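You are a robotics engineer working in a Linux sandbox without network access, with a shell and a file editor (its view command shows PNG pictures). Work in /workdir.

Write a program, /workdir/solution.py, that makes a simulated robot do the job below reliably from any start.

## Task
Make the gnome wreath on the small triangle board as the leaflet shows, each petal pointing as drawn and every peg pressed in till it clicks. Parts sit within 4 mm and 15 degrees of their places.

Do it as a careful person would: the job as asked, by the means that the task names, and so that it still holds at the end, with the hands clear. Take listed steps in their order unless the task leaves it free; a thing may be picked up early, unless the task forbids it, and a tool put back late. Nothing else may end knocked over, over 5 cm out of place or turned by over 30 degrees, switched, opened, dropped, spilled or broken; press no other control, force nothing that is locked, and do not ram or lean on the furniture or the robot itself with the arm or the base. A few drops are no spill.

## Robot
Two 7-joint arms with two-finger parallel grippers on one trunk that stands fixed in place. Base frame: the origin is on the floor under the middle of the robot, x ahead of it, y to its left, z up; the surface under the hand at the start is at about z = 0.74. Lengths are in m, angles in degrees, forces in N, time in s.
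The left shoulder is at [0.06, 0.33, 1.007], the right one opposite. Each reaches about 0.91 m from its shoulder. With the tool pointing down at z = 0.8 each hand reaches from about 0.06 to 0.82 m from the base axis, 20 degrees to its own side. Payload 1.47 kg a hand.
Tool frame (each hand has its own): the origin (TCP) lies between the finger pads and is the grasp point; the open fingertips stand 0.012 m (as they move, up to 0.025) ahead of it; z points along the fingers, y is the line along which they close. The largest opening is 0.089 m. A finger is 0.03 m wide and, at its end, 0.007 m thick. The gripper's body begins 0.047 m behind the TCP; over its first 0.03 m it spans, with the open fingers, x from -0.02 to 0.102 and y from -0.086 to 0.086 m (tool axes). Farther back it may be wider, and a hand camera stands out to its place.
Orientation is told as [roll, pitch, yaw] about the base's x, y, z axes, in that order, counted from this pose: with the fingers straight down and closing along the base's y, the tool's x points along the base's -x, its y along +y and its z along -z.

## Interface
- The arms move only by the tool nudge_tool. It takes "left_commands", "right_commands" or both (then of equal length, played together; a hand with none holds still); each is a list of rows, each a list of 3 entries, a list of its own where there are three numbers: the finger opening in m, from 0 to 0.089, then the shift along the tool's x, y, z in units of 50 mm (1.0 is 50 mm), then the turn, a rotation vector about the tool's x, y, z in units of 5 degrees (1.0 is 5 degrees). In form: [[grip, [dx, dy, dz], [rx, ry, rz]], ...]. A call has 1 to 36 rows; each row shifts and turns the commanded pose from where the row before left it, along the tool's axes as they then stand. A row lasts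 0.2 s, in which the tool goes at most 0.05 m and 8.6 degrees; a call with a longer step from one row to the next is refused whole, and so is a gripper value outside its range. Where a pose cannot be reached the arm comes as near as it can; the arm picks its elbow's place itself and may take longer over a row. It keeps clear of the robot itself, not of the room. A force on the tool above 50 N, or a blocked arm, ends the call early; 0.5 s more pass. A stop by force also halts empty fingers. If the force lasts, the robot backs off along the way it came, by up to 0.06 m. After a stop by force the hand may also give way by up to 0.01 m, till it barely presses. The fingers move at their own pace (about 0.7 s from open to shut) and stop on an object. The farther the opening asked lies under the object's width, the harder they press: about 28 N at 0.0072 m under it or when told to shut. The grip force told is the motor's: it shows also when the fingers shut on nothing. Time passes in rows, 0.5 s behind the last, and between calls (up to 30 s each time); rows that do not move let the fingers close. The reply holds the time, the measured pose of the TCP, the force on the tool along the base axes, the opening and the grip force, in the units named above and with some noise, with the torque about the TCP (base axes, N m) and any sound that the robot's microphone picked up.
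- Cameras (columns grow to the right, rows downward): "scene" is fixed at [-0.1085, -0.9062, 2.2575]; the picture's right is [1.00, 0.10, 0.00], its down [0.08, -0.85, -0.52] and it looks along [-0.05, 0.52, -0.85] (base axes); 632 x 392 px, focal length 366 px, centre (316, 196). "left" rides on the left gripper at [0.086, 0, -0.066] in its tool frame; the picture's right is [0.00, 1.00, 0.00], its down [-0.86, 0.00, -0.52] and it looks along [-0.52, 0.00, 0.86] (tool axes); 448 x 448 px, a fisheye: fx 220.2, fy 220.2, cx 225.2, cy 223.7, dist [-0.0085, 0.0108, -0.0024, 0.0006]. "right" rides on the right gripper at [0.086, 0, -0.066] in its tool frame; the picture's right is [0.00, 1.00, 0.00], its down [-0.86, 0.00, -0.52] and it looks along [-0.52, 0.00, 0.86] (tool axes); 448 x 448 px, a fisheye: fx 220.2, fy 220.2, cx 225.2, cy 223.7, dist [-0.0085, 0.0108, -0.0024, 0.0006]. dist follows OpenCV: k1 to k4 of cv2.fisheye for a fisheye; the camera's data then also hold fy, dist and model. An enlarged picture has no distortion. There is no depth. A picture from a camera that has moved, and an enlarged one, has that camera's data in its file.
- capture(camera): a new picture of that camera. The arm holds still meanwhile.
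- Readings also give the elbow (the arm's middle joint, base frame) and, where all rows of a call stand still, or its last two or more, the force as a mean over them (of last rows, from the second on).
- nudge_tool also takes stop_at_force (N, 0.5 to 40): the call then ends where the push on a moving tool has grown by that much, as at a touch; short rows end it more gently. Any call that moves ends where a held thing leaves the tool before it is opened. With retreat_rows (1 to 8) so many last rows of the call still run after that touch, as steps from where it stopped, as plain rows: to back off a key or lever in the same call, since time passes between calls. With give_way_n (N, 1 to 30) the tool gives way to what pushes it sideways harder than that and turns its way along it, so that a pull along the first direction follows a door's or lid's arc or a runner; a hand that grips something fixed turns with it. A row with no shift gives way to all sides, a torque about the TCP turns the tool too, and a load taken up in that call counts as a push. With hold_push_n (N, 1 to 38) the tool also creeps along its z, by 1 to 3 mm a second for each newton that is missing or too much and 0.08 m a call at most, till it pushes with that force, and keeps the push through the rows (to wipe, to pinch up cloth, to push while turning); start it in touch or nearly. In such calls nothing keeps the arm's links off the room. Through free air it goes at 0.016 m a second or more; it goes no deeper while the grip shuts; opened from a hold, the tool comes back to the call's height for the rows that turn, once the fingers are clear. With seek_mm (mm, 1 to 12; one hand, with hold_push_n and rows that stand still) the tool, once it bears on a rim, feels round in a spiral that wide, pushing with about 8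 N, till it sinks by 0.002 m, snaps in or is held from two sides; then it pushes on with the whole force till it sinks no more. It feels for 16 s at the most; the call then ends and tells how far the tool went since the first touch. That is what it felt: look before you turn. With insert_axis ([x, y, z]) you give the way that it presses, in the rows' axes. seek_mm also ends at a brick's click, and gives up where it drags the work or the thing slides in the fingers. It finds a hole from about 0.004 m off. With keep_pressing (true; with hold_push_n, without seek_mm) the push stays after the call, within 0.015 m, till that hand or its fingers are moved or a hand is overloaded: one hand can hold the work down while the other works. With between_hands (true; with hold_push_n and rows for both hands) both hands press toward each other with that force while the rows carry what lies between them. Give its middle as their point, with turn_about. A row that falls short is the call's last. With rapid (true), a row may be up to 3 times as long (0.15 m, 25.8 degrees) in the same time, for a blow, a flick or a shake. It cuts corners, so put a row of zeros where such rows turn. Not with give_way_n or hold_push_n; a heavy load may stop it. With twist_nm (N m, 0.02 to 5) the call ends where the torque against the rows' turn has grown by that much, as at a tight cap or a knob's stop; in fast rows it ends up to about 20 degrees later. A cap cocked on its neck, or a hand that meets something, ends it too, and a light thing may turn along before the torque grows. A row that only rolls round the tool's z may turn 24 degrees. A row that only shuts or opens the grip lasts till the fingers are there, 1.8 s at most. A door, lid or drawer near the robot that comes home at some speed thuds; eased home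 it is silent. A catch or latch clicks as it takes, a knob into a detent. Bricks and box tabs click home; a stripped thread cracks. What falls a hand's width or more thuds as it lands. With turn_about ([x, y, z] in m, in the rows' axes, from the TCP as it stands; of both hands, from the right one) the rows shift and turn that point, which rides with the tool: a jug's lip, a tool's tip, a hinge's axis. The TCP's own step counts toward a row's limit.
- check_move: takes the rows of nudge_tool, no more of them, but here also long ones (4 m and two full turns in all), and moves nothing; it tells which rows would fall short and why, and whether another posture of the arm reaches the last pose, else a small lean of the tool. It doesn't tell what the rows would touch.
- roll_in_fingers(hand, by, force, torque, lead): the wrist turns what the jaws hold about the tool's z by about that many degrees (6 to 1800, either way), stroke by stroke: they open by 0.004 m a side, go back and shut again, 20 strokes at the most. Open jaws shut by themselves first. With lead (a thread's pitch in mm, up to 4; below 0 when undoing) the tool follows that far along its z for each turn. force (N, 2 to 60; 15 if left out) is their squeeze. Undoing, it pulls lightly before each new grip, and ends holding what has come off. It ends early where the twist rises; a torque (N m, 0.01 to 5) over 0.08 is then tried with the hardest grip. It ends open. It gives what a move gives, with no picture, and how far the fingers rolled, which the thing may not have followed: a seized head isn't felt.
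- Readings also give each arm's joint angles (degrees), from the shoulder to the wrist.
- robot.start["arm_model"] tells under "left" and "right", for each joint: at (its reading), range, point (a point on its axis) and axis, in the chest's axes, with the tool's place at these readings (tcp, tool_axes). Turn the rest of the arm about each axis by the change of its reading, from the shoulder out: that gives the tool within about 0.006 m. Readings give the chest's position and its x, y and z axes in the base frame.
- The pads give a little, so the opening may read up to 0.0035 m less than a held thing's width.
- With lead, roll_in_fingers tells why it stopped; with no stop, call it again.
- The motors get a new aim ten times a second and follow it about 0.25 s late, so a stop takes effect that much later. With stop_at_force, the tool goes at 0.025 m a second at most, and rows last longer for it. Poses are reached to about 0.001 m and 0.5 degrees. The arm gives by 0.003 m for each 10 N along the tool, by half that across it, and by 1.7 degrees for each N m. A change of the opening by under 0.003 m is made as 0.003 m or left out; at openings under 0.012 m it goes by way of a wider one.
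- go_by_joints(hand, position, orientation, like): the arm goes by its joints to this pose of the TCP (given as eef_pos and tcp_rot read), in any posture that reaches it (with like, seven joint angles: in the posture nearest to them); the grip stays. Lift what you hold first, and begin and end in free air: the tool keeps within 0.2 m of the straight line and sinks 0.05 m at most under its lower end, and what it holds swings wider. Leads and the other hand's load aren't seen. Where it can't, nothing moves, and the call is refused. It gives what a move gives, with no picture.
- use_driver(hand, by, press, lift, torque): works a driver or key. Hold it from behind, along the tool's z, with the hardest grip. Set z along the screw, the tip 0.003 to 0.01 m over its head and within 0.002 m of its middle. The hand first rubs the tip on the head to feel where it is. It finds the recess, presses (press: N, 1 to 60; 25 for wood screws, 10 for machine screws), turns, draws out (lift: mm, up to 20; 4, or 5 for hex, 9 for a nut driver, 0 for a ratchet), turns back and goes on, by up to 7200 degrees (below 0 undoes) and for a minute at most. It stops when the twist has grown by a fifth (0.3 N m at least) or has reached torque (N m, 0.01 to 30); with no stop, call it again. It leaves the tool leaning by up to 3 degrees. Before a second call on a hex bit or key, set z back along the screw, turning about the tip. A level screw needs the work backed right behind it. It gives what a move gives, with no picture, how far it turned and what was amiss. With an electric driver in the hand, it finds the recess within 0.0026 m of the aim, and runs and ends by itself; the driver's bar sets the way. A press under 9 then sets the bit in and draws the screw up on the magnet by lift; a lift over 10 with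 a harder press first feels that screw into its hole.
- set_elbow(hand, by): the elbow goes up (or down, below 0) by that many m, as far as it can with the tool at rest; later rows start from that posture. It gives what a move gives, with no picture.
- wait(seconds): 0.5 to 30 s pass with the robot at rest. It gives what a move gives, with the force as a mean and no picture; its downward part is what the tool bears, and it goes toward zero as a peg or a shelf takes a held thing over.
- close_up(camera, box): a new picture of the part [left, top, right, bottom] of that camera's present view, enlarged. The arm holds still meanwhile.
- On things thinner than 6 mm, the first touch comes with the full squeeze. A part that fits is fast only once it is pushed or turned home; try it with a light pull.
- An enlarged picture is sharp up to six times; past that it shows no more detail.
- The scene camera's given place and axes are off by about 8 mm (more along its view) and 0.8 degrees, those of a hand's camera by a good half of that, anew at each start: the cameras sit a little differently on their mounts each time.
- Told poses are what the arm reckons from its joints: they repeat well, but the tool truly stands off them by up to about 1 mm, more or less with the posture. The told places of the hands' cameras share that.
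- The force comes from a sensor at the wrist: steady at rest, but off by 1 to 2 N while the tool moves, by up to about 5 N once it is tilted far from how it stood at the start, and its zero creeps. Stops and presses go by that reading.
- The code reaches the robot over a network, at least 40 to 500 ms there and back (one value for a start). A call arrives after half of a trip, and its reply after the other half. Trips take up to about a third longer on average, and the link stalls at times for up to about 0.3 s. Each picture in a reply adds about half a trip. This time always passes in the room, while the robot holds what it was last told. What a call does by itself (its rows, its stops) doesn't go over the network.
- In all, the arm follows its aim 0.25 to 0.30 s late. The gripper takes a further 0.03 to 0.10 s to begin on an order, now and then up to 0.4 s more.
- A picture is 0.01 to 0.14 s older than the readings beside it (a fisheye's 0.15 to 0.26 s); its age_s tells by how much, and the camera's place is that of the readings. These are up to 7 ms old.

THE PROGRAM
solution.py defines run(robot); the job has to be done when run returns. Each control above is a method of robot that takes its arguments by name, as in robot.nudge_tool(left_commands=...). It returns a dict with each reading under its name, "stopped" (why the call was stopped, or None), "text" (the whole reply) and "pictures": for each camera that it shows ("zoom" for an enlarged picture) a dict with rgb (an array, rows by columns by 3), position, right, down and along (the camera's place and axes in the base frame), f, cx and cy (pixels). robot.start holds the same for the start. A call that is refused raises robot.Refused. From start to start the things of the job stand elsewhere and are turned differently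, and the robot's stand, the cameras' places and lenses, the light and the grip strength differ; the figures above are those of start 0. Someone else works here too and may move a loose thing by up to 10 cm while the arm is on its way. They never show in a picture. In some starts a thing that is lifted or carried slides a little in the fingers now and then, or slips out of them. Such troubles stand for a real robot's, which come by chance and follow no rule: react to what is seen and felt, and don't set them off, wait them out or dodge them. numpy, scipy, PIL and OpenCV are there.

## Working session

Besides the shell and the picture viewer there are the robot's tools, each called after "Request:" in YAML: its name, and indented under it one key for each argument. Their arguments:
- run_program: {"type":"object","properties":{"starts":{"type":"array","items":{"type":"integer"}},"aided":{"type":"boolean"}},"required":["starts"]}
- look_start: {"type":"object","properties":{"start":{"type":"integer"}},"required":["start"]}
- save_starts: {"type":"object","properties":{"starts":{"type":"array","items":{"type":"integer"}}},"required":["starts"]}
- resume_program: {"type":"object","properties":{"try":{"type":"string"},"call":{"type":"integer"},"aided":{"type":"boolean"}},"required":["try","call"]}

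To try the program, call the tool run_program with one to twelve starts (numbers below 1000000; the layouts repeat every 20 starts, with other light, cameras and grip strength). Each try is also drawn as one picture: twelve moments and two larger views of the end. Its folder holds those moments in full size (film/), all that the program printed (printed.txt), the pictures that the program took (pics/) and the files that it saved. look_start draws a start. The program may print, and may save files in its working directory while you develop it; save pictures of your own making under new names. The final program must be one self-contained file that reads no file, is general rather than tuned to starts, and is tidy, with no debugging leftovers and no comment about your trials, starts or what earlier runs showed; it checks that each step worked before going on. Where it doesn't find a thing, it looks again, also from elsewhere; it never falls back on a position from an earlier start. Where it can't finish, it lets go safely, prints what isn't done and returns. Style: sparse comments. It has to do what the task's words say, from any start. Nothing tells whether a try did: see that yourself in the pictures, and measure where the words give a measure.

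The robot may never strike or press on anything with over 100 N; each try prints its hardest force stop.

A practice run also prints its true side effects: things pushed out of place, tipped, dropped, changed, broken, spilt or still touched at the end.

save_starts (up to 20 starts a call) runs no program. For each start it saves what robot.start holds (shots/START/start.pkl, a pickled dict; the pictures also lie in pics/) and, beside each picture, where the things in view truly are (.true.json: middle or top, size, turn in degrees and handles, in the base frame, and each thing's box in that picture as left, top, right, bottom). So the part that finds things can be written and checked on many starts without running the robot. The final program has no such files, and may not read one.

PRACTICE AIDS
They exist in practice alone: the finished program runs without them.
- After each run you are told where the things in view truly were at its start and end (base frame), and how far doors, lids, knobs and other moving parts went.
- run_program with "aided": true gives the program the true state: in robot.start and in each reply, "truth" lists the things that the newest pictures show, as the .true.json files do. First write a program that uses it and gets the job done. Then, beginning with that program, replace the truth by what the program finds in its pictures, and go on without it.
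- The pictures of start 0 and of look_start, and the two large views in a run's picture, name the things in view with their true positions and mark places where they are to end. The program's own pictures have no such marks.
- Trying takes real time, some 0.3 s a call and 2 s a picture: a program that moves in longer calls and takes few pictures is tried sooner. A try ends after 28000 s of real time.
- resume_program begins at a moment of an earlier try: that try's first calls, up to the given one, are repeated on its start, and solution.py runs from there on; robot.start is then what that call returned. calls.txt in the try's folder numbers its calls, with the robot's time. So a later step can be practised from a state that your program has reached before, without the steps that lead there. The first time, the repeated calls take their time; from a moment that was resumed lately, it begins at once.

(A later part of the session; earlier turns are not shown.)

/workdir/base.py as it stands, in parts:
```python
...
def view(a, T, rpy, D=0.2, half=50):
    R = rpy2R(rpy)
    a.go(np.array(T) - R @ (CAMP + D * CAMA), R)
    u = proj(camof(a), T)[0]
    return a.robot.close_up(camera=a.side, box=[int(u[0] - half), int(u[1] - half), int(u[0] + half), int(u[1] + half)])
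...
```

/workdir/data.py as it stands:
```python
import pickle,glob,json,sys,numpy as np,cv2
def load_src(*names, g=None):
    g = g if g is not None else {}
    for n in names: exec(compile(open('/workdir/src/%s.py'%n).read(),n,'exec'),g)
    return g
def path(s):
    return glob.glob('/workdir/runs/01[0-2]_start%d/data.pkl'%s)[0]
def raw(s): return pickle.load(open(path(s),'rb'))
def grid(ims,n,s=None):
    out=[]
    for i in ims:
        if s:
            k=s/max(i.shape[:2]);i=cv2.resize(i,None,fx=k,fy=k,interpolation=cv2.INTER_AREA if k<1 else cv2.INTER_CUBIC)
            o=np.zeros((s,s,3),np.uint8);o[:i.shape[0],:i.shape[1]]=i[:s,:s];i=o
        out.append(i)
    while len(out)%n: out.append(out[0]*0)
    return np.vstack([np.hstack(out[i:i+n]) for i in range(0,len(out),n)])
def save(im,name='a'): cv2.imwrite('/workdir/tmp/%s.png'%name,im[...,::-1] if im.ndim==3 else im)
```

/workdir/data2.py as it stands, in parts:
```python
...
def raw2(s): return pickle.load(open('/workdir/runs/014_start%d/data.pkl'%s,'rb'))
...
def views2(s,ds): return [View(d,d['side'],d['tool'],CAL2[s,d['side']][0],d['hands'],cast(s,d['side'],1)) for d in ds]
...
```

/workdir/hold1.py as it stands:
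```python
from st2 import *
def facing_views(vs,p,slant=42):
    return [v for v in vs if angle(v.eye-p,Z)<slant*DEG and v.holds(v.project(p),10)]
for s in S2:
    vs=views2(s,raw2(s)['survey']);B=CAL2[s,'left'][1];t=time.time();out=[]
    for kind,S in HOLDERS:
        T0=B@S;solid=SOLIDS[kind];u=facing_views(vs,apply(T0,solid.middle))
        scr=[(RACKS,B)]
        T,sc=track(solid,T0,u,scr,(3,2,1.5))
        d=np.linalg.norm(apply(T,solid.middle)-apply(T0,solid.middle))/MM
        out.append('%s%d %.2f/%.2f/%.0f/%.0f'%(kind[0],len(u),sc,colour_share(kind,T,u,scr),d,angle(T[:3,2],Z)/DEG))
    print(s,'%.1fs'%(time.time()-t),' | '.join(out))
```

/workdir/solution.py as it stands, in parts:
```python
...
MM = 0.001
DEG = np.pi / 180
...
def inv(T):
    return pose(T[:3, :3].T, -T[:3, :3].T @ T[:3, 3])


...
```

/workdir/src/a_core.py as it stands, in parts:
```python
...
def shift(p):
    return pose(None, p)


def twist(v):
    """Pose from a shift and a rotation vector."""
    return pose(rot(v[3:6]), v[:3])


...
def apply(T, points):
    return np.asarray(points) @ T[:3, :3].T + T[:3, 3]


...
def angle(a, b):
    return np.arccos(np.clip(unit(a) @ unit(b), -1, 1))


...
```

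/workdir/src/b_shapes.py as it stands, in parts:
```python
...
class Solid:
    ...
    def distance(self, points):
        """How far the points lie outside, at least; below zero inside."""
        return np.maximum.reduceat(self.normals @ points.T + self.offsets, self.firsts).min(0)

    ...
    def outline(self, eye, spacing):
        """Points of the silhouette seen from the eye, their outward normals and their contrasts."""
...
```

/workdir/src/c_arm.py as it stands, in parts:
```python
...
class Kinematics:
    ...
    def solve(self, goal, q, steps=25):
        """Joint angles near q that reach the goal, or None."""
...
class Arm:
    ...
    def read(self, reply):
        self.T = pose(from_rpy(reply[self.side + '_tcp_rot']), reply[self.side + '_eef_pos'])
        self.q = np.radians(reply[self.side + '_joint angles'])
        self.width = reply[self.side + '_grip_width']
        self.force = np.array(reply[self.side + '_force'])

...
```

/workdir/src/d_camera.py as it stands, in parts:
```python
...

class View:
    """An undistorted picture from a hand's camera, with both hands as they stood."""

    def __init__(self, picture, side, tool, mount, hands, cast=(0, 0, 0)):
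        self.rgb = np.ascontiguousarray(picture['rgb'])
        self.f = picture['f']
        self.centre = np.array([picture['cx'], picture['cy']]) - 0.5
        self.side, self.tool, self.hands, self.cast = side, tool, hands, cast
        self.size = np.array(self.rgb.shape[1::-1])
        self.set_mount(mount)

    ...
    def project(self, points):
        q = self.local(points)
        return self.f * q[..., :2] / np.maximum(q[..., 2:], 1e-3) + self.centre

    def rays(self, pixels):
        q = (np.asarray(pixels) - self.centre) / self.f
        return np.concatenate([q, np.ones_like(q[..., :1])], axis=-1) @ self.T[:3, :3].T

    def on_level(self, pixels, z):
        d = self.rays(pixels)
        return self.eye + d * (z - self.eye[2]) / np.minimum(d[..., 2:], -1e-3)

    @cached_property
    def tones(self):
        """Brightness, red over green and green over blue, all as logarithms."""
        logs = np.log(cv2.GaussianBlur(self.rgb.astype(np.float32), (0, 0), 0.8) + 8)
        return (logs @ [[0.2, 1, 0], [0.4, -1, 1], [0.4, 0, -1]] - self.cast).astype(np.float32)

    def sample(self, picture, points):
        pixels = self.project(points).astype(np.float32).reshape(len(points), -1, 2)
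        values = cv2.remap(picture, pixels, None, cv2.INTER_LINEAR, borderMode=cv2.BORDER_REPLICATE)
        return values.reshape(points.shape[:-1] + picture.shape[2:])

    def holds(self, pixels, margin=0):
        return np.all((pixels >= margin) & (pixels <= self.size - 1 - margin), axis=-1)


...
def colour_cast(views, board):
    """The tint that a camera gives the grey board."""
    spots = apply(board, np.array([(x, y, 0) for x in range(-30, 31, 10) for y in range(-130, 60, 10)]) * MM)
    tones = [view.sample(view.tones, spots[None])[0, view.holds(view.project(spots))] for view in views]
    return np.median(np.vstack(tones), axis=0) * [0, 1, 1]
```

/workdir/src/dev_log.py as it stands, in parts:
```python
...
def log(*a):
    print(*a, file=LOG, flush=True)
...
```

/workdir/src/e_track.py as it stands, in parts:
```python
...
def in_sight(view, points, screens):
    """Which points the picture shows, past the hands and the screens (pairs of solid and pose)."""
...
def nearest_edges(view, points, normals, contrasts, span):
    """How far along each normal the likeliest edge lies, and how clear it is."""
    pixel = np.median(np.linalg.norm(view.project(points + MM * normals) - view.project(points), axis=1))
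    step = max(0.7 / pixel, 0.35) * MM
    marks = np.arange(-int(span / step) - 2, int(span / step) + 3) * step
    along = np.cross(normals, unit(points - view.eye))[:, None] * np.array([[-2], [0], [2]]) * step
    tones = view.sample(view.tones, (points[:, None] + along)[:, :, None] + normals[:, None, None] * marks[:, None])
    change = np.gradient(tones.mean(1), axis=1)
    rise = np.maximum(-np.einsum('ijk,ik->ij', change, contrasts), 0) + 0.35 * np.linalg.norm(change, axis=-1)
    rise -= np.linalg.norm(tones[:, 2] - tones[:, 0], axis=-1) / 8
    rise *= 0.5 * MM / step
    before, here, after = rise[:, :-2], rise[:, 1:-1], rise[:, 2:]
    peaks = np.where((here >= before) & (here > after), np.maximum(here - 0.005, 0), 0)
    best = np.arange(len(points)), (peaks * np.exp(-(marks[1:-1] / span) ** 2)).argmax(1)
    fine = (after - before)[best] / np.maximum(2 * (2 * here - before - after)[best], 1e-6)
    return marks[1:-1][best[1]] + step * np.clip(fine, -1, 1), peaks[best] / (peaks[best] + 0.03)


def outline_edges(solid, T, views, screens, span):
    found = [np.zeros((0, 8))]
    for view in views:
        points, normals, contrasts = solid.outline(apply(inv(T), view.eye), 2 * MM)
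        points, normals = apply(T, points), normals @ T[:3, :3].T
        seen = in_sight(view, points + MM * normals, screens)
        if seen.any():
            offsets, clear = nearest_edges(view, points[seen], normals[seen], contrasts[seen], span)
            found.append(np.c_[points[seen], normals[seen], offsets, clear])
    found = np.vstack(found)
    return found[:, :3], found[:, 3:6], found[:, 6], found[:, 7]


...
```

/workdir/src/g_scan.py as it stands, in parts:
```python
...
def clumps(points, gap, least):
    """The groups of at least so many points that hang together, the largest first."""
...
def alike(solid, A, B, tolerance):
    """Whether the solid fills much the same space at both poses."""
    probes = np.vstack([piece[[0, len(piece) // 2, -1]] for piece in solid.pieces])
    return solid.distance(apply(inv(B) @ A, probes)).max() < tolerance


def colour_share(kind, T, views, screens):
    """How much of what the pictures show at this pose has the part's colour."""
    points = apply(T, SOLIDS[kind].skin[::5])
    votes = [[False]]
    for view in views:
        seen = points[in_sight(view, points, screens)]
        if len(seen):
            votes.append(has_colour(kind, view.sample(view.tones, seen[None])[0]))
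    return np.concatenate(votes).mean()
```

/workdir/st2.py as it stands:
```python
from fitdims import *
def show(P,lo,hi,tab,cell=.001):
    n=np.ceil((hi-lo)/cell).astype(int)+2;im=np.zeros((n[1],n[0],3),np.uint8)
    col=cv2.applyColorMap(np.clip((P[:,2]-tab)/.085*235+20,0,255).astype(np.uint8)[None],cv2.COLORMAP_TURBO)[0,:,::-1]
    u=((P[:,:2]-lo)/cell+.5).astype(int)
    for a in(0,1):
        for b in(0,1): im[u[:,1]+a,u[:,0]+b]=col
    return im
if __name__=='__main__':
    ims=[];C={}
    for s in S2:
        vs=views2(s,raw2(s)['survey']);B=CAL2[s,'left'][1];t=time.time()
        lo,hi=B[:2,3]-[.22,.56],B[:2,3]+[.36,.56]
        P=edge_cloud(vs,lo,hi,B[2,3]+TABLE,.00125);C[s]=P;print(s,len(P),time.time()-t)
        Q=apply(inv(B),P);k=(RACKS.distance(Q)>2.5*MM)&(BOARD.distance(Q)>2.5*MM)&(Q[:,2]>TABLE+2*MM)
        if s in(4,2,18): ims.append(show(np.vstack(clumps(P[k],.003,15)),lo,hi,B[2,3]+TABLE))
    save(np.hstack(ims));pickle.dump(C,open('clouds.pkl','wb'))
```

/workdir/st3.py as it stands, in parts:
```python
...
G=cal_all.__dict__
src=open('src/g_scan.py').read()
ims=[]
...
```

View /workdir/tmp/a.png

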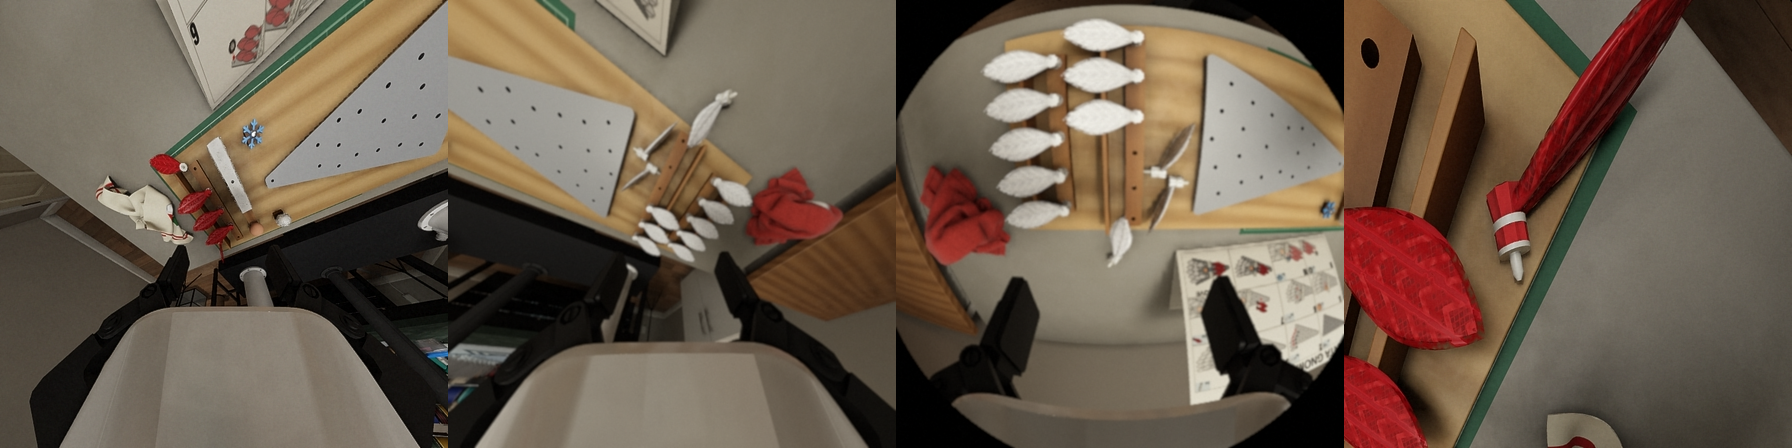

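```bash
cd /workdir
cat src/dev_ho.py kit0.py; ls runs runs/013*; cat runs/013*/log.txt | cut -c1-220
```

```text
def run(robot):
    H = Hands(robot); L, R = H
    out = []
    def pics(tag):
        for a in H:
            r = H.call('capture', camera=a.side)
        r = H.call('close_up', camera='scene', box=[250,110,410,240])
    def check(a, goal):
        r = H.call('check_move', **{a.side + '_commands': a.rows(a.path(goal, 0.02, 8 * DEG)[:36])})
        log({k: v for k, v in r.items() if k != 'text'})
    P = pose(rot(-Z * 90 * DEG), [0.490 - 0.027, -0.003 - 0.2595, 0.763])
    gs = pose(np.array([-X, Y, -Z]).T, np.array([-4.5, 0, 31]) * MM)
    u = np.array([np.cos(26 * DEG), 0, np.sin(26 * DEG)])
    L.move(pose(tool_rotation(45 * DEG), [0.4, 0.25, 1.05]))
    R.opening = 0.036
    R.move(P @ gs @ shift(-Z * 0.06)); R.move(P @ gs, step=0.015, rest=1); R.set_opening(0)
    R.move(P @ gs @ shift(-Z * 0.15), step=0.03)
    # petal x along +X, stem top toward up-right
    zp = unit(np.array([0, -1.0, 1.0])); Ph = pose(np.array([X, np.cross(zp, X), zp]).T, [0.42, 0, 0.92])
    zt = -Y
    gl = pose(np.array([u, np.cross(zt, u), zt]).T, np.array([83.5, 0, 49.5]) * MM - u * 0.036 - zt * 0.015)
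    log('left goal', to_rpy(Ph @ gl), 'right', to_rpy(Ph @ gs))
    R.move(Ph @ gs, rest=2)
    L.opening = 0.035
    L.move(Ph @ gl @ shift(-Z * 0.1), rest=2); pics('a')
    check(L, Ph @ gl)
    check(L, Ph @ gl @ shift(Z * 0.05))
    log(L.move(Ph @ gl, step=0.015, rest=2)); pics('b')
    L.set_opening(0); pics('c')
    R.set_opening(0.036); pics('d')
    R.move(Ph @ gs @ shift(-Z * 0.07), step=0.02, rest=2); pics('e')
    for w in (0.004, 0.006, 0.0):
        L.set_opening(w); H.call('capture', camera='right')
    R.move(Ph @ gs, step=0.015, rest=2)
    R.set_opening(0); pics('f')
    L.set_opening(0.035); L.move(Ph @ gl @ shift(-Z * 0.1), step=0.02, rest=2); pics('g')
    L.move(pose(tool_rotation(45 * DEG), [0.4, 0.25, 1.05]))
    G = pose(rot(-Z * 90 * DEG), [0.490, -0.003 - 0.146, 0.7622])
    R.move(G @ gs @ shift(-Z * 0.06)); R.move(G @ gs @ shift(-Z * 0.016), step=0.015, rest=2); H.call('capture', camera='right')
    R.play([R.aim] * 3, hold_push_n=25, seek_mm=5)
    R.set_opening(0.036); R.move(R.aim @ shift(-Z * 0.08))
KIT={0:(.49,0),1:(.49,0),2:(.44,-.05),3:(.49,.05),4:(.39,0),5:(.39,0),6:(.49,-.05),7:(.39,.05),8:(.44,-.05),9:(.39,-.05),10:(.39,-.1),11:(.49,-.05),12:(.44,.05),13:(.44,.1),14:(.39,-.05),15:(.44,.05),16:(.39,-.1),17:(.44,.05),18:(.39,-.1),19:(.54,-.05)}
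runs:
002_start1
003_start0
004_start0
005_start0
006_start0
007_start0
008_start0
009_start0
010_start0
010_start1
010_start4
011_start10
011_start11
011_start2
011_start3
011_start5
011_start6
011_start7
011_start8
011_start9
012_start12
012_start13
012_start14
012_start15
012_start16
012_start17
012_start18
012_start19
013_start0
014_start1
014_start10
014_start12
014_start13
014_start15
014_start17
014_start18
014_start19
014_start2
014_start4
014_start6
014_start9

runs/013_start0:
calls.txt
film
film.png
log.txt
pics
printed.txt
solution.py
   #1 1.8 nudge l 6  [0.3998, 0.2496, 1.0496] [0.1, 0.1, 45.1] F [-0.1, 0.4, 0.5] w 0.0887 q [31, -26, -14, 127, -6, 78, -115]  1.4s
   #2 5.0 nudge r 12  [0.4632, -0.2587, 0.8544] [0.0, 0.2, -90.2] F [-0.2, -0.4, 0.1] w 0.0359 q [67, -2, -57, 138, -3, 42, -77]  2.2s
   #3 6.8 nudge r 6  [0.4627, -0.2582, 0.7941] [0.1, 0.2, -90.0] F [-0.4, -0.2, 0.4] w 0.0359 q [65, 12, -54, 141, 18, 33, -93]  1.2s
   #4 8.5 nudge r 3  [0.4627, -0.2582, 0.7941] [0.1, 0.2, -90.0] F [-0.1, -0.3, 0.3] w 0.0127 q [65, 12, -54, 141, 18, 33, -93]  1.7s
   #5 10.3 nudge r 6  [0.4624, -0.2584, 0.9446] [0.0, 0.1, -89.9] F [0.0, -0.5, 0.3] w 0.0127 q [67, -17, -54, 131, -16, 60, -66]  2.2s
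left goal [41.94901497918563, 18.057736571549064, 160.97176019597032] right [45.0, -0.0, 0.0]
   #6 13.9 nudge r 15  [0.4157, -0.0223, 0.9418] [45.3, -0.1, 0.0] F [0.2, -0.1, -0.2] w 0.0127 q [110, -46, -81, 144, -14, 22, -143]  4.4s
   #7 17.9 nudge l 17  [0.471, 0.0574, 1.0253] [42.0, 17.9, 161.0] F [0.1, -0.9, 0.4] w 0.0348 q [29, -7, -10, 125, 51, 57, -35]  4.4s
   #8 None captu l 0  None None F None w None q [] {'taken': ''} 1.1s
   #9 None captu r 0  None None F None w None q [] {'taken': ''} 0.6s
   #10 pic s 0.4s
   #11 check l every row is in reach
{'stopped': None, 'every row is in reach': '', 'pictures': {}}
   #12 check l every row is in reach
{'stopped': None, 'every row is in reach': '', 'pictures': {}}
   #13 20.9 nudge l 9  [0.4707, -0.0134, 0.954] [42.0, 18.0, 161.0] F [0.2, -0.7, 0.4] w 0.0348 q [33, 3, -5, 125, 61, 45, -40]  2.7s
True
   #14 None captu l 0  None None F None w None q [] {'taken': ''} 0.7s
   #15 None captu r 0  None None F None w None q [] {'taken': ''} 0.5s
   #16 pic s 0.5s
   #17 22.9 nudge l 3  [0.4699, -0.0146, 0.9544] [41.5, 17.5, 161.1] F [-1.1, -3.4, 1.8] w 0.0055 q [33, 3, -5, 125, 60, 45, -39]  2.1s
   #18 None captu l 0  None None F None w None q [] {'taken': ''} 0.5s
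   #19 None captu r 0  None None F None w None q [] {'taken': ''} 0.6s
   #20 pic s 0.4s
   #21 24.7 nudge r 3  [0.415, -0.0217, 0.9419] [45.0, -0.2, -0.1] F [0.0, -0.3, -0.1] w 0.0355 q [110, -46, -80, 144, -14, 22, -143]  2.0s
   #22 None captu l 0  None None F None w None q [] {'taken': ''} 0.6s
   #23 None captu r 0  None None F None w None q [] {'taken': ''} 0.5s
   #24 pic s 0.4s
   #25 26.8 nudge r 6  [0.4148, -0.0717, 0.9914] [45.0, -0.2, -0.1] F [0.3, -0.4, -0.3] w 0.0355 q [96, -52, -69, 143, -15, 35, -143]  2.2s
   #26 None captu l 0  None None F None w None q [] {'taken': ''} 0.5s
   #27 None captu r 0  None None F None w None q [] {'taken': ''} 0.6s
   #28 pic s 0.4s
   #29 28.4 nudge l 3  [0.4707, -0.0131, 0.954] [42.0, 18.0, 161.0] F [0.3, -1.0, 0.1] w 0.0044 q [33, 3, -5, 125, 61, 45, -40]  1.3s
   #30 None captu r 0  None None F None w None q [] {'taken': ''} 0.6s
   #31 30.3 nudge l 3  [0.4707, -0.0131, 0.9541] [42.0, 18.0, 161.0] F [0.1, -0.8, 0.4] w 0.0061 q [33, 3, -5, 125, 61, 45, -40] {'heard': 'thud'} 2.6s
   #32 None captu r 0  None None F None w None q [] {'taken': ''} 0.6s
   #33 31.9 nudge l 3  [0.4707, -0.0131, 0.954] [42.0, 18.0, 161.0] F [0.2, -1.0, 0.3] w 0.0 q [33, 3, -5, 125, 61, 45, -40]  1.0s
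   #34 None captu r 0  None None F None w None q [] {'taken': ''} 0.5s
   #35 34.0 nudge r 7  [0.4158, -0.0222, 0.9419] [45.0, -0.2, -0.1] F [0.3, -0.3, -0.2] w 0.0355 q [110, -46, -80, 144, -15, 22, -143]  1.7s
   #36 35.4 nudge r 3  [0.4158, -0.0222, 0.9419] [45.0, -0.2, -0.1] F [0.3, -0.4, -0.4] w 0.0 q [110, -46, -80, 144, -15, 22, -143]  1.2s
   #37 None captu l 0  None None F None w None q [] {'taken': ''} 0.5s
   #38 None captu r 0  None None F None w None q [] {'taken': ''} 0.5s
   #39 pic s 0.4s
   #40 37.4 nudge l 3  [0.4707, -0.0131, 0.954] [42.0, 18.0, 161.0] F [0.0, -0.7, 0.2] w 0.0348 q [33, 3, -5, 125, 61, 45, -40]  1.2s
   #41 39.4 nudge l 7  [0.471, 0.0573, 1.0249] [42.0, 18.0, 161.0] F [0.0, -1.0, 0.1] w 0.0348 q [28, -7, -10, 125, 51, 57, -35]  1.5s
   #42 None captu l 0  None None F None w None q [] {'taken': ''} 0.7s
   #43 None captu r 0  None None F None w None q [] {'taken': ''} 0.6s
   #44 pic s 0.4s
   #45 43.4 nudge l 15  [0.3998, 0.2501, 1.0497] [0.1, 0.3, 44.7] F [0.0, -0.2, 0.2] w 0.0348 q [31, -26, -15, 127, -6, 78, -115]  3.0s
   #46 46.6 nudge r 13  [0.4903, -0.1446, 0.8532] [0.1, 0.0, -90.0] F [-0.3, -0.6, -0.1] w 0.0 q [147, -15, -122, 126, -18, 46, -53]  2.6s
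   #47 48.3 nudge r 5  [0.4899, -0.1444, 0.8092] [0.2, 0.0, -89.9] F [0.0, -0.5, 0.3] w 0.0 q [152, -22, -128, 127, -26, 41, -47]  1.4s
   #48 None captu r 0  None None F None w None q [] {'taken': ''} 0.6s
   #49 67.0 nudge r 3 {'hold_push_n': 25, 'seek_mm': 5} [0.4887, -0.1431, 0.7861] [0.4, -0.1, -90.5] F [-0.2, -3.0, 8.9] w 0.0 q [154, -25, -130, 127, -32, 39, -43] {'the right tool went since the first touch': [-0.001, 
   #50 69.0 nudge r 3  [0.4885, -0.143, 0.7864] [0.3, -0.1, -90.5] F [0.2, -0.5, 0.8] w 0.0359 q [154, -25, -130, 127, -32, 39, -43]  6.4s
   #51 70.1 nudge r 2  [0.4859, -0.1421, 0.8623] [0.2, -0.1, -90.0] F [0.0, -0.9, -0.5] w 0.0359 q [144, -15, -118, 126, -18, 47, -52]  1.6s
```

```bash
cd /workdir && ls runs/013_start0/pics | grep png | tr '\n' ' ' && python - <<'EOF'
from data import *
P='runs/013_start0/pics/'
fs=['008_left','009_right','018_left','019_right','022_left','023_right','026_left','027_right']
ims=[cv2.imread(P+f+'.png')[...,::-1] for f in fs]
save(grid([cv2.resize(i[110:370,94:354],None,fx=1.8,fy=1.8,interpolation=cv2.INTER_CUBIC) for i in ims],4))
EOF
```

```text
000_left.png 000_right.png 000_scene.png 011_left.png 012_right.png 013_zoom.png 017_left.png 018_right.png 019_zoom.png 021_left.png 023_right.png 024_zoom.png 026_left.png 027_right.png 028_zoom.png 030_left.png 031_right.png 032_zoom.png 035_right.png 037_right.png 039_right.png 043_left.png 044_right.png 045_zoom.png 049_left.png 050_right.png 051_zoom.png 056_right.png [ WARN:0@0.008] global loadsave.cpp:275 findDecoder imread_('runs/013_start0/pics/008_left.png'): can't open/read file: check file path/integrity
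Traceback (most recent call last):
  File "<stdin>", line 4, in <module>
TypeError: 'NoneType' object is not subscriptable
```

View /workdir/tmp/a.png

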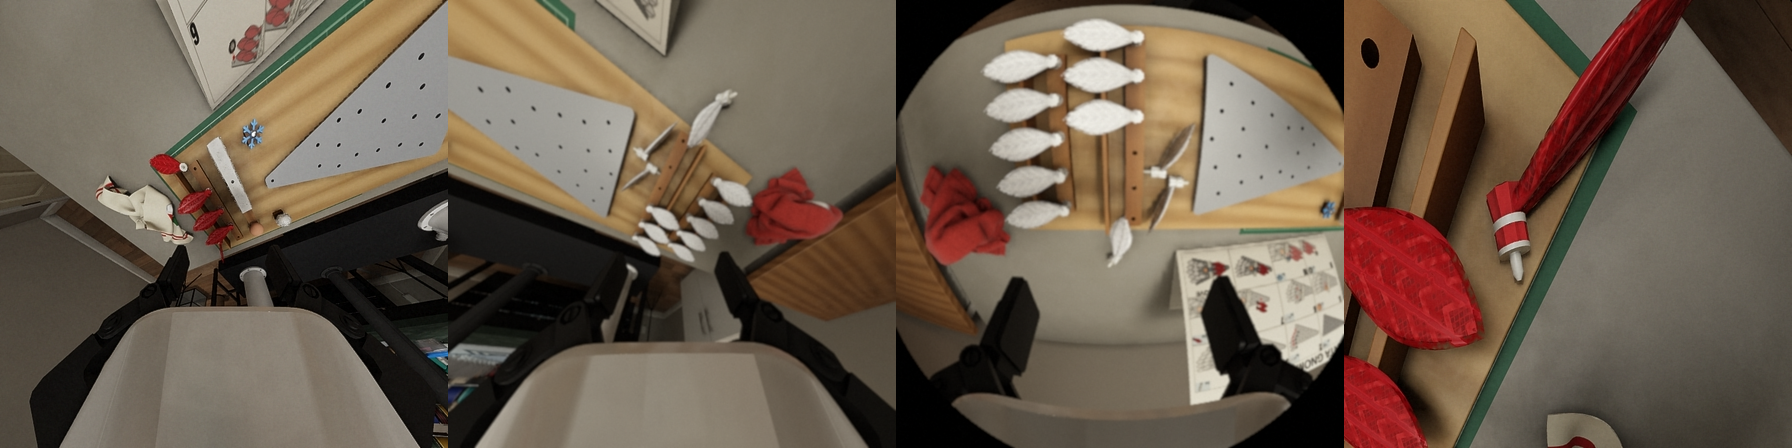

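```bash
cd /workdir && python - <<'EOF'
from data import *
P='runs/013_start0/pics/'
fs=['011_left','012_right','021_left','023_right','026_left','027_right','030_left','031_right']
ims=[cv2.imread(P+f+'.png')[...,::-1] for f in fs]
save(grid([cv2.resize(i[130:370,104:344],None,fx=1.8,fy=1.8,interpolation=cv2.INTER_CUBIC) for i in ims],4))
EOF
```

```text
(no output)
```

View /workdir/tmp/a.png

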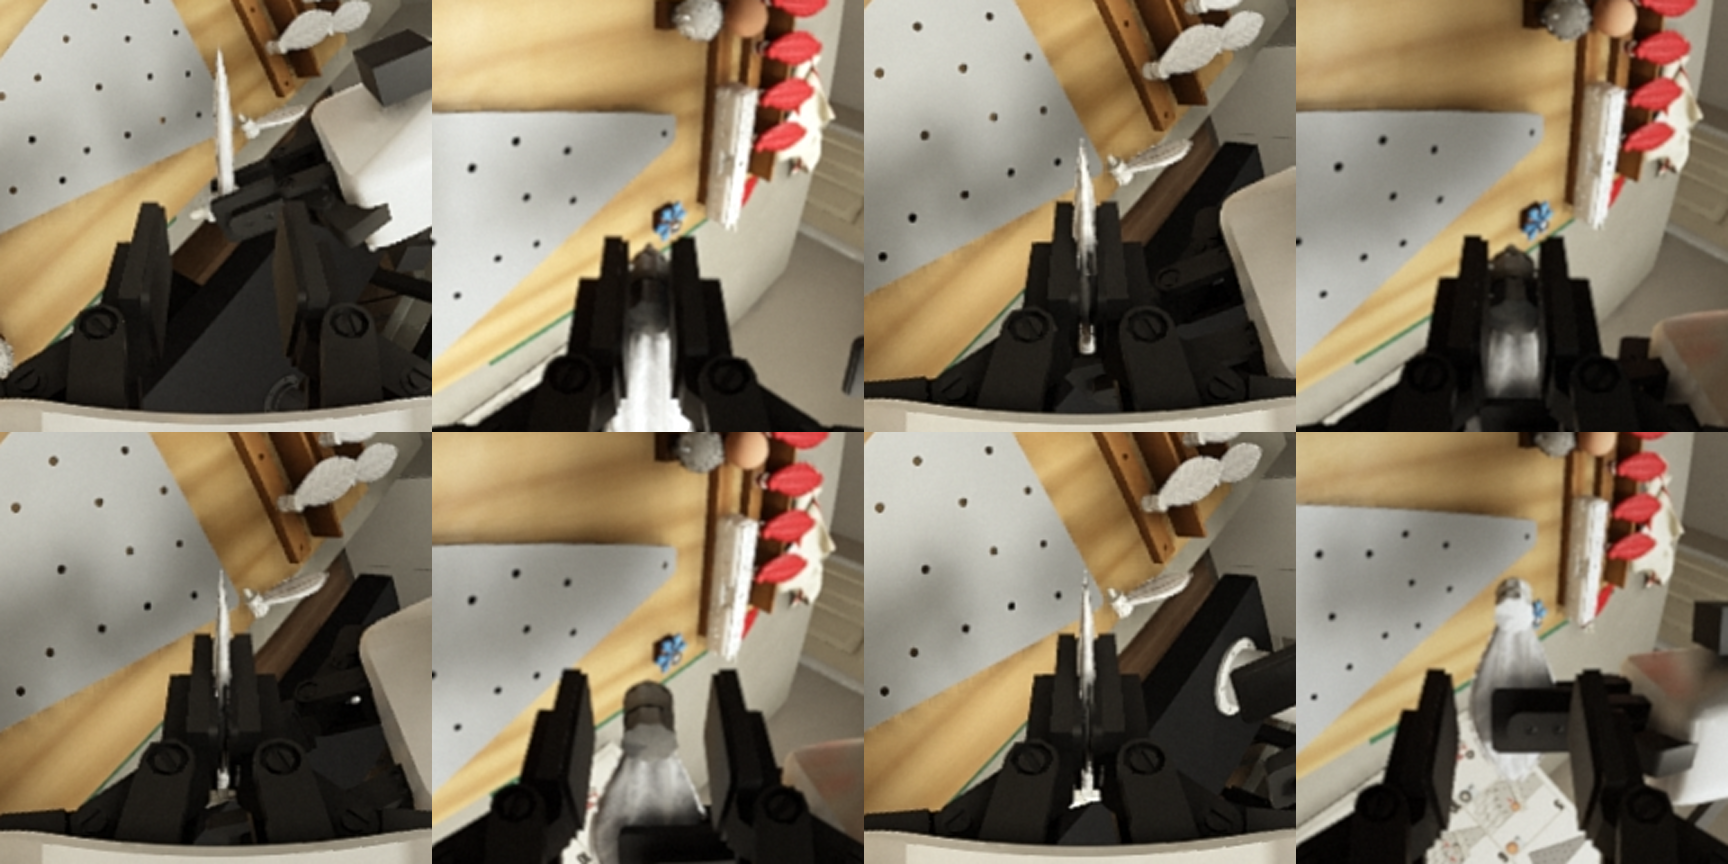

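```bash
cd /workdir && python - <<'EOF'
import re
p='src/d_camera.py';s=open(p).read()
s=s.replace('''    @cached_property
    def tones(self):
        """Brightness, red over green and green over blue, all as logarithms."""
        logs = np.log(cv2.GaussianBlur(self.rgb.astype(np.float32), (0, 0), 0.8) + 8)
        return (logs @ [[0.2, 1, 0], [0.4, -1, 1], [0.4, 0, -1]] - self.cast).astype(np.float32)
''','''    @cached_property
    def light(self):
        return cv2.GaussianBlur(self.rgb.astype(np.float32), (0, 0), 0.8) + 8

    @property
    def tones(self):
        return (np.log(self.light) @ TONES - self.cast).astype(np.float32)
''')
s=s.replace('''

class View:''','''
# From the logarithms of the colours to brightness, red over green and green over blue.
TONES = np.array([[0.2, 1, 0], [0.4, -1, 1], [0.4, 0, -1]], np.float32)


class View:''',1)
s=s.replace('''    def holds(self''','''    def tones_at(self, points):
        return np.log(self.sample(self.light, points[None])[0]) @ TONES - self.cast

    def holds(self''')
s=s.replace("view.sample(view.tones, spots[None])[0, view.holds","view.tones_at(spots)[view.holds")
open(p,'w').write(s)
p='src/g_scan.py';s=open(p).read()
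s=s.replace("view.sample(view.tones, seen[None])[0]","view.tones_at(seen)")
open(p,'w').write(s)
p='src/e_track.py';s=open(p).read()
s=s.replace('''    tones = view.sample(view.tones, (points[:, None] + along)[:, :, None] + normals[:, None, None] * marks[:, None])
''','''    light = view.sample(view.light, (points[:, None] + along)[:, :, None] + normals[:, None, None] * marks[:, None])
    tones = light / light.mean((1, 2), keepdims=True) @ TONES
''')
open(p,'w').write(s)
EOF
python hold1.py | cut -c1-420 | head -6
```

```text
1 0.8s w7 0.41/0.97/2/3 | w8 0.39/0.97/1/5 | w9 0.39/0.95/2/3 | w10 0.40/0.95/2/4 | w8 0.41/0.96/1/4 | w8 0.03/0.06/2/5 | w6 0.40/0.97/1/2 | w7 0.39/0.96/1/3 | w9 0.40/0.95/2/4 | w8 0.43/0.96/2/4 | w6 0.47/0.96/1/2 | r6 0.38/0.87/1/4 | r7 0.35/0.86/3/3 | r9 0.37/0.87/2/2 | r9 0.38/0.88/3/3 | r8 0.41/0.85/2/3 | b12 0.16/0.03/0/7 | n10 0.02/0.14/1/2 | p8 0.20/0.80/2/1 | s10 0.25/0.50/1/2
2 0.8s w6 0.32/0.98/2/5 | w8 0.27/0.97/2/5 | w9 0.29/0.97/3/5 | w10 0.01/0.00/1/5 | w8 0.02/0.01/1/3 | w8 0.02/0.20/1/3 | w5 0.30/0.97/2/4 | w7 0.26/0.97/2/5 | w8 0.26/0.96/2/2 | w7 0.28/0.96/2/1 | w6 0.33/0.96/2/3 | r6 0.04/0.06/1/6 | r7 0.36/0.89/3/3 | r9 0.36/0.91/3/2 | r10 0.36/0.91/3/2 | r9 0.02/0.08/1/5 | b12 0.44/0.87/1/2 | n9 0.19/0.96/1/1 | p10 0.26/0.79/2/2 | s10 0.26/0.54/1/1
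4 0.8s w6 0.45/0.98/1/3 | w8 0.37/0.96/1/5 | w9 0.02/0.01/1/4 | w10 0.35/0.95/1/4 | w9 0.38/0.97/2/4 | w8 0.02/0.11/1/6 | w6 0.41/0.97/2/3 | w7 0.33/0.95/1/5 | w9 0.32/0.95/2/2 | w7 0.33/0.95/2/2 | w6 0.44/0.96/2/2 | r6 0.38/0.89/2/3 | r7 0.35/0.90/2/2 | r9 0.34/0.89/2/2 | r8 0.36/0.88/2/2 | r7 0.01/0.02/0/3 | b10 0.37/0.89/1/1 | n8 0.03/0.19/1/3 | p10 0.03/0.01/1/4 | s11 0.01/0.00/2/0
6 0.8s w7 0.43/0.97/2/3 | w8 0.43/0.96/1/5 | w10 0.40/0.96/1/4 | w10 0.43/0.95/2/3 | w8 0.03/0.00/1/5 | w8 0.47/0.96/1/1 | w6 0.43/0.96/2/2 | w7 0.44/0.96/2/2 | w9 0.41/0.95/2/2 | w7 0.44/0.95/1/2 | w6 0.03/0.18/2/6 | r7 0.37/0.86/1/2 | r7 0.40/0.86/2/1 | r8 0.38/0.87/2/2 | r9 0.40/0.88/2/2 | r6 0.02/0.00/0/9 | b9 0.42/0.93/2/1 | n9 0.19/0.98/1/1 | p8 0.29/0.87/1/0 | s10 0.25/0.56/1/1
9 0.8s w6 0.41/0.97/1/4 | w8 0.01/0.00/0/5 | w9 0.33/0.96/3/4 | w10 0.30/0.95/0/4 | w9 0.35/0.97/1/4 | w9 0.44/0.97/1/2 | w5 0.38/0.96/1/4 | w7 0.31/0.96/1/6 | w9 0.30/0.96/2/2 | w7 0.35/0.95/2/2 | w6 0.02/0.10/1/8 | r8 0.03/0.05/1/3 | r7 0.35/0.90/2/2 | r9 0.34/0.91/2/2 | r11 0.09/0.60/2/3 | r9 0.03/0.11/1/8 | b11 0.39/0.90/1/0 | n9 0.16/0.98/1/0 | p10 0.28/0.79/0/2 | s11 0.22/0.56/1/2
10 0.8s w7 0.46/0.98/2/3 | w8 0.40/0.96/1/4 | w10 0.42/0.95/2/2 | w10 0.01/0.00/1/2 | w9 0.44/0.96/2/3 | w9 0.03/0.11/1/2 | w6 0.45/0.97/2/3 | w7 0.38/0.96/2/3 | w9 0.41/0.95/2/2 | w8 0.42/0.95/2/1 | w7 0.01/0.13/1/3 | r7 0.38/0.90/2/3 | r7 0.36/0.91/3/2 | r9 0.34/0.90/2/2 | r9 0.36/0.89/2/2 | r8 0.02/0.00/1/3 | b11 0.42/0.87/1/2 | n9 0.03/0.20/1/1 | p10 0.30/0.81/1/3 | s11 0.25/0.54/1/1
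```

```bash
cd /workdir && python - <<'EOF'
p='src/e_track.py';s=open(p).read()
i=s.index('def outline_edges');
s=s[:i]+'''def outline_edges(solid, T, views, screens, span, swell=0.0):
    found = [np.zeros((0, 8))]
    for view in views:
        points, normals, contrasts = solid.outline(apply(inv(T), view.eye), min(2 * MM + solid.radius / 100, span))
        points, normals = apply(T, points + swell * normals), normals @ T[:3, :3].T
        seen = in_sight(view, points + MM * normals, screens)
        if seen.any():
            offsets, clear = nearest_edges(view, points[seen], normals[seen], contrasts[seen], span)
            found.append(np.c_[points[seen], normals[seen], offsets, clear])
    found = np.vstack(found)
    return found[:, :3], found[:, 3:6], found[:, 6], found[:, 7]


ANY_WAY, LEVEL = (1, 1, 1, 1, 1, 1), (1, 1, 0, 0, 0, 1)
Fit = namedtuple('Fit', 'T score weight')


def track(solid, T, views, screens, spans=(4, 3, 2, 1.5), freedom=ANY_WAY):
    """The pose near T whose outline lies on the pictures' edges, with the share and the number of points that do.

    Blur makes outlines swell or shrink, which is fitted as a seventh unknown.
    """
    stiffness = np.diag(np.r_[np.repeat([0.3, 3e-5], 3) / (np.square(freedom) + 1e-8), 10])
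    pivot, total = apply(T, solid.middle), np.zeros(7)
    for span in np.array(spans) * MM:
        points, normals, offsets, clear = outline_edges(solid, T, views, screens, span, total[6])
        if len(points) < 12:
            return Fit(T, 0.0, 0.0)
        J = np.c_[normals, np.cross(points - pivot - total[:3], normals), np.ones(len(points))]
        step = np.zeros(7)
        for softness in (1, 0.5, 0.3, 0.25):
            weights = clear / (1 + ((offsets - J @ step) / (softness * span)) ** 2) ** 2
            step = np.linalg.solve(J.T * weights @ J + stiffness, J.T * weights @ offsets - stiffness @ total)
        matches = clear * np.exp(-((offsets - J @ step) / MM) ** 2)
        T = shift(pivot + total[:3]) @ twist(step) @ shift(-pivot - total[:3]) @ T
        total += step
    return Fit(T, matches.mean(), matches.sum())
'''
open(p,'w').write(s)
EOF
cat > se1.py <<'EOF'
from st2 import *
CL=pickle.load(open('clouds.pkl','rb'))
def above(vs,p,slant=42):
    return [v for v in vs if angle(v.eye-p,Z)<slant*DEG and v.holds(v.project(p),10)]
def holders(vs,B):
    out=[]
    for kind,S in HOLDERS:
        T0=B@S;solid=SOLIDS[kind];u=above(vs,apply(T0,solid.middle))
        f=track(solid,T0,u,[(RACKS,B)],(3,2,1.5),LEVEL);c=colour_share(kind,f.T,u,[(RACKS,B)])
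        if f.score>.1 and c>(.4 if kind=='snowflake' else .7): out.append((kind,f.T))
    return out
def distinct(solid,Ts,n,tol):
    out=[]
    for T in Ts:
        if not any(alike(solid,T,U,tol) for U in out): out.append(T)
        if len(out)==n: break
    return out
if __name__=='__main__':
  ims=[]
  for s in map(int,sys.argv[1:]):
    vs=views2(s,raw2(s)['survey']);B=CAL2[s,'left'][1];t=time.time();tab=B[2,3]+TABLE
    parts=holders(vs,B);P=CL[s];P=P[P[:,2]>tab+2.5*MM]
    for solid,T,m in [(RACKS,B,3),(BOARD,B,3)]+[(SOLIDS[k],T,5) for k,T in parts]: P=P[solid.distance(apply(inv(T),P))>m*MM]
    cs=clumps(P,3.5*MM,40);print(s,len(parts),[len(c) for c in cs])
    lo,hi=B[:2,3]-[.22,.56],B[:2,3]+[.36,.56]
    ims.append(show(np.vstack(cs),lo,hi,tab)[:1115,:575])
  save(np.hstack(ims))
EOF
python se1.py 15 9 1
```

```text
15 13 [5020, 2039, 2038, 1323, 1297, 1233, 1192, 1166, 1090, 1010, 809, 788, 777, 720, 712, 655, 646, 630, 608, 595, 515, 384, 363, 344, 321, 318, 293, 262, 261, 234, 232, 231, 231, 201, 198, 180, 173, 154, 153, 146, 142, 140, 139, 135, 135, 130, 127, 121, 109, 107, 105, 101, 100, 99, 95, 94, 93, 92, 91, 91, 88, 88, 88, 85, 85, 85, 84, 83, 79, 78, 75, 74, 70, 70, 69, 69, 69, 67, 66, 65, 65, 64, 64, 63, 62, 62, 61, 59, 59, 59, 58, 56, 56, 55, 55, 55, 54, 54, 53, 52, 51, 51, 50, 49, 48, 48, 47, 45, 44, 43, 42, 41, 40, 40, 40, 40]
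9 15 [3633, 2274, 2148, 2140, 1913, 1676, 1372, 1261, 1044, 1016, 1000, 745, 733, 732, 715, 597, 375, 282, 264, 229, 228, 221, 212, 205, 204, 176, 174, 174, 167, 165, 157, 155, 151, 146, 145, 144, 139, 139, 129, 122, 113, 112, 110, 109, 108, 105, 103, 101, 100, 89, 89, 89, 89, 88, 84, 82, 81, 77, 77, 75, 75, 75, 75, 72, 71, 70, 68, 67, 62, 57, 56, 55, 55, 55, 55, 54, 54, 54, 52, 49, 49, 48, 47, 47, 47, 46, 46, 46, 44, 43, 42, 42, 41, 41, 40, 40, 40, 40]
1 17 [4785, 1713, 1683, 1514, 1244, 1139, 1111, 983, 687, 544, 487, 476, 474, 391, 384, 358, 329, 297, 283, 255, 249, 243, 206, 200, 195, 195, 189, 186, 181, 181, 179, 177, 173, 156, 154, 150, 149, 138, 127, 127, 123, 122, 122, 117, 109, 105, 105, 103, 102, 98, 95, 93, 92, 91, 86, 83, 80, 77, 77, 71, 70, 66, 66, 65, 64, 64, 62, 61, 60, 60, 58, 58, 58, 56, 56, 54, 54, 53, 52, 52, 51, 51, 51, 47, 46, 45, 45, 45, 44, 44, 44, 43, 43, 42, 42, 42, 42, 41, 41, 41, 41, 40]
```

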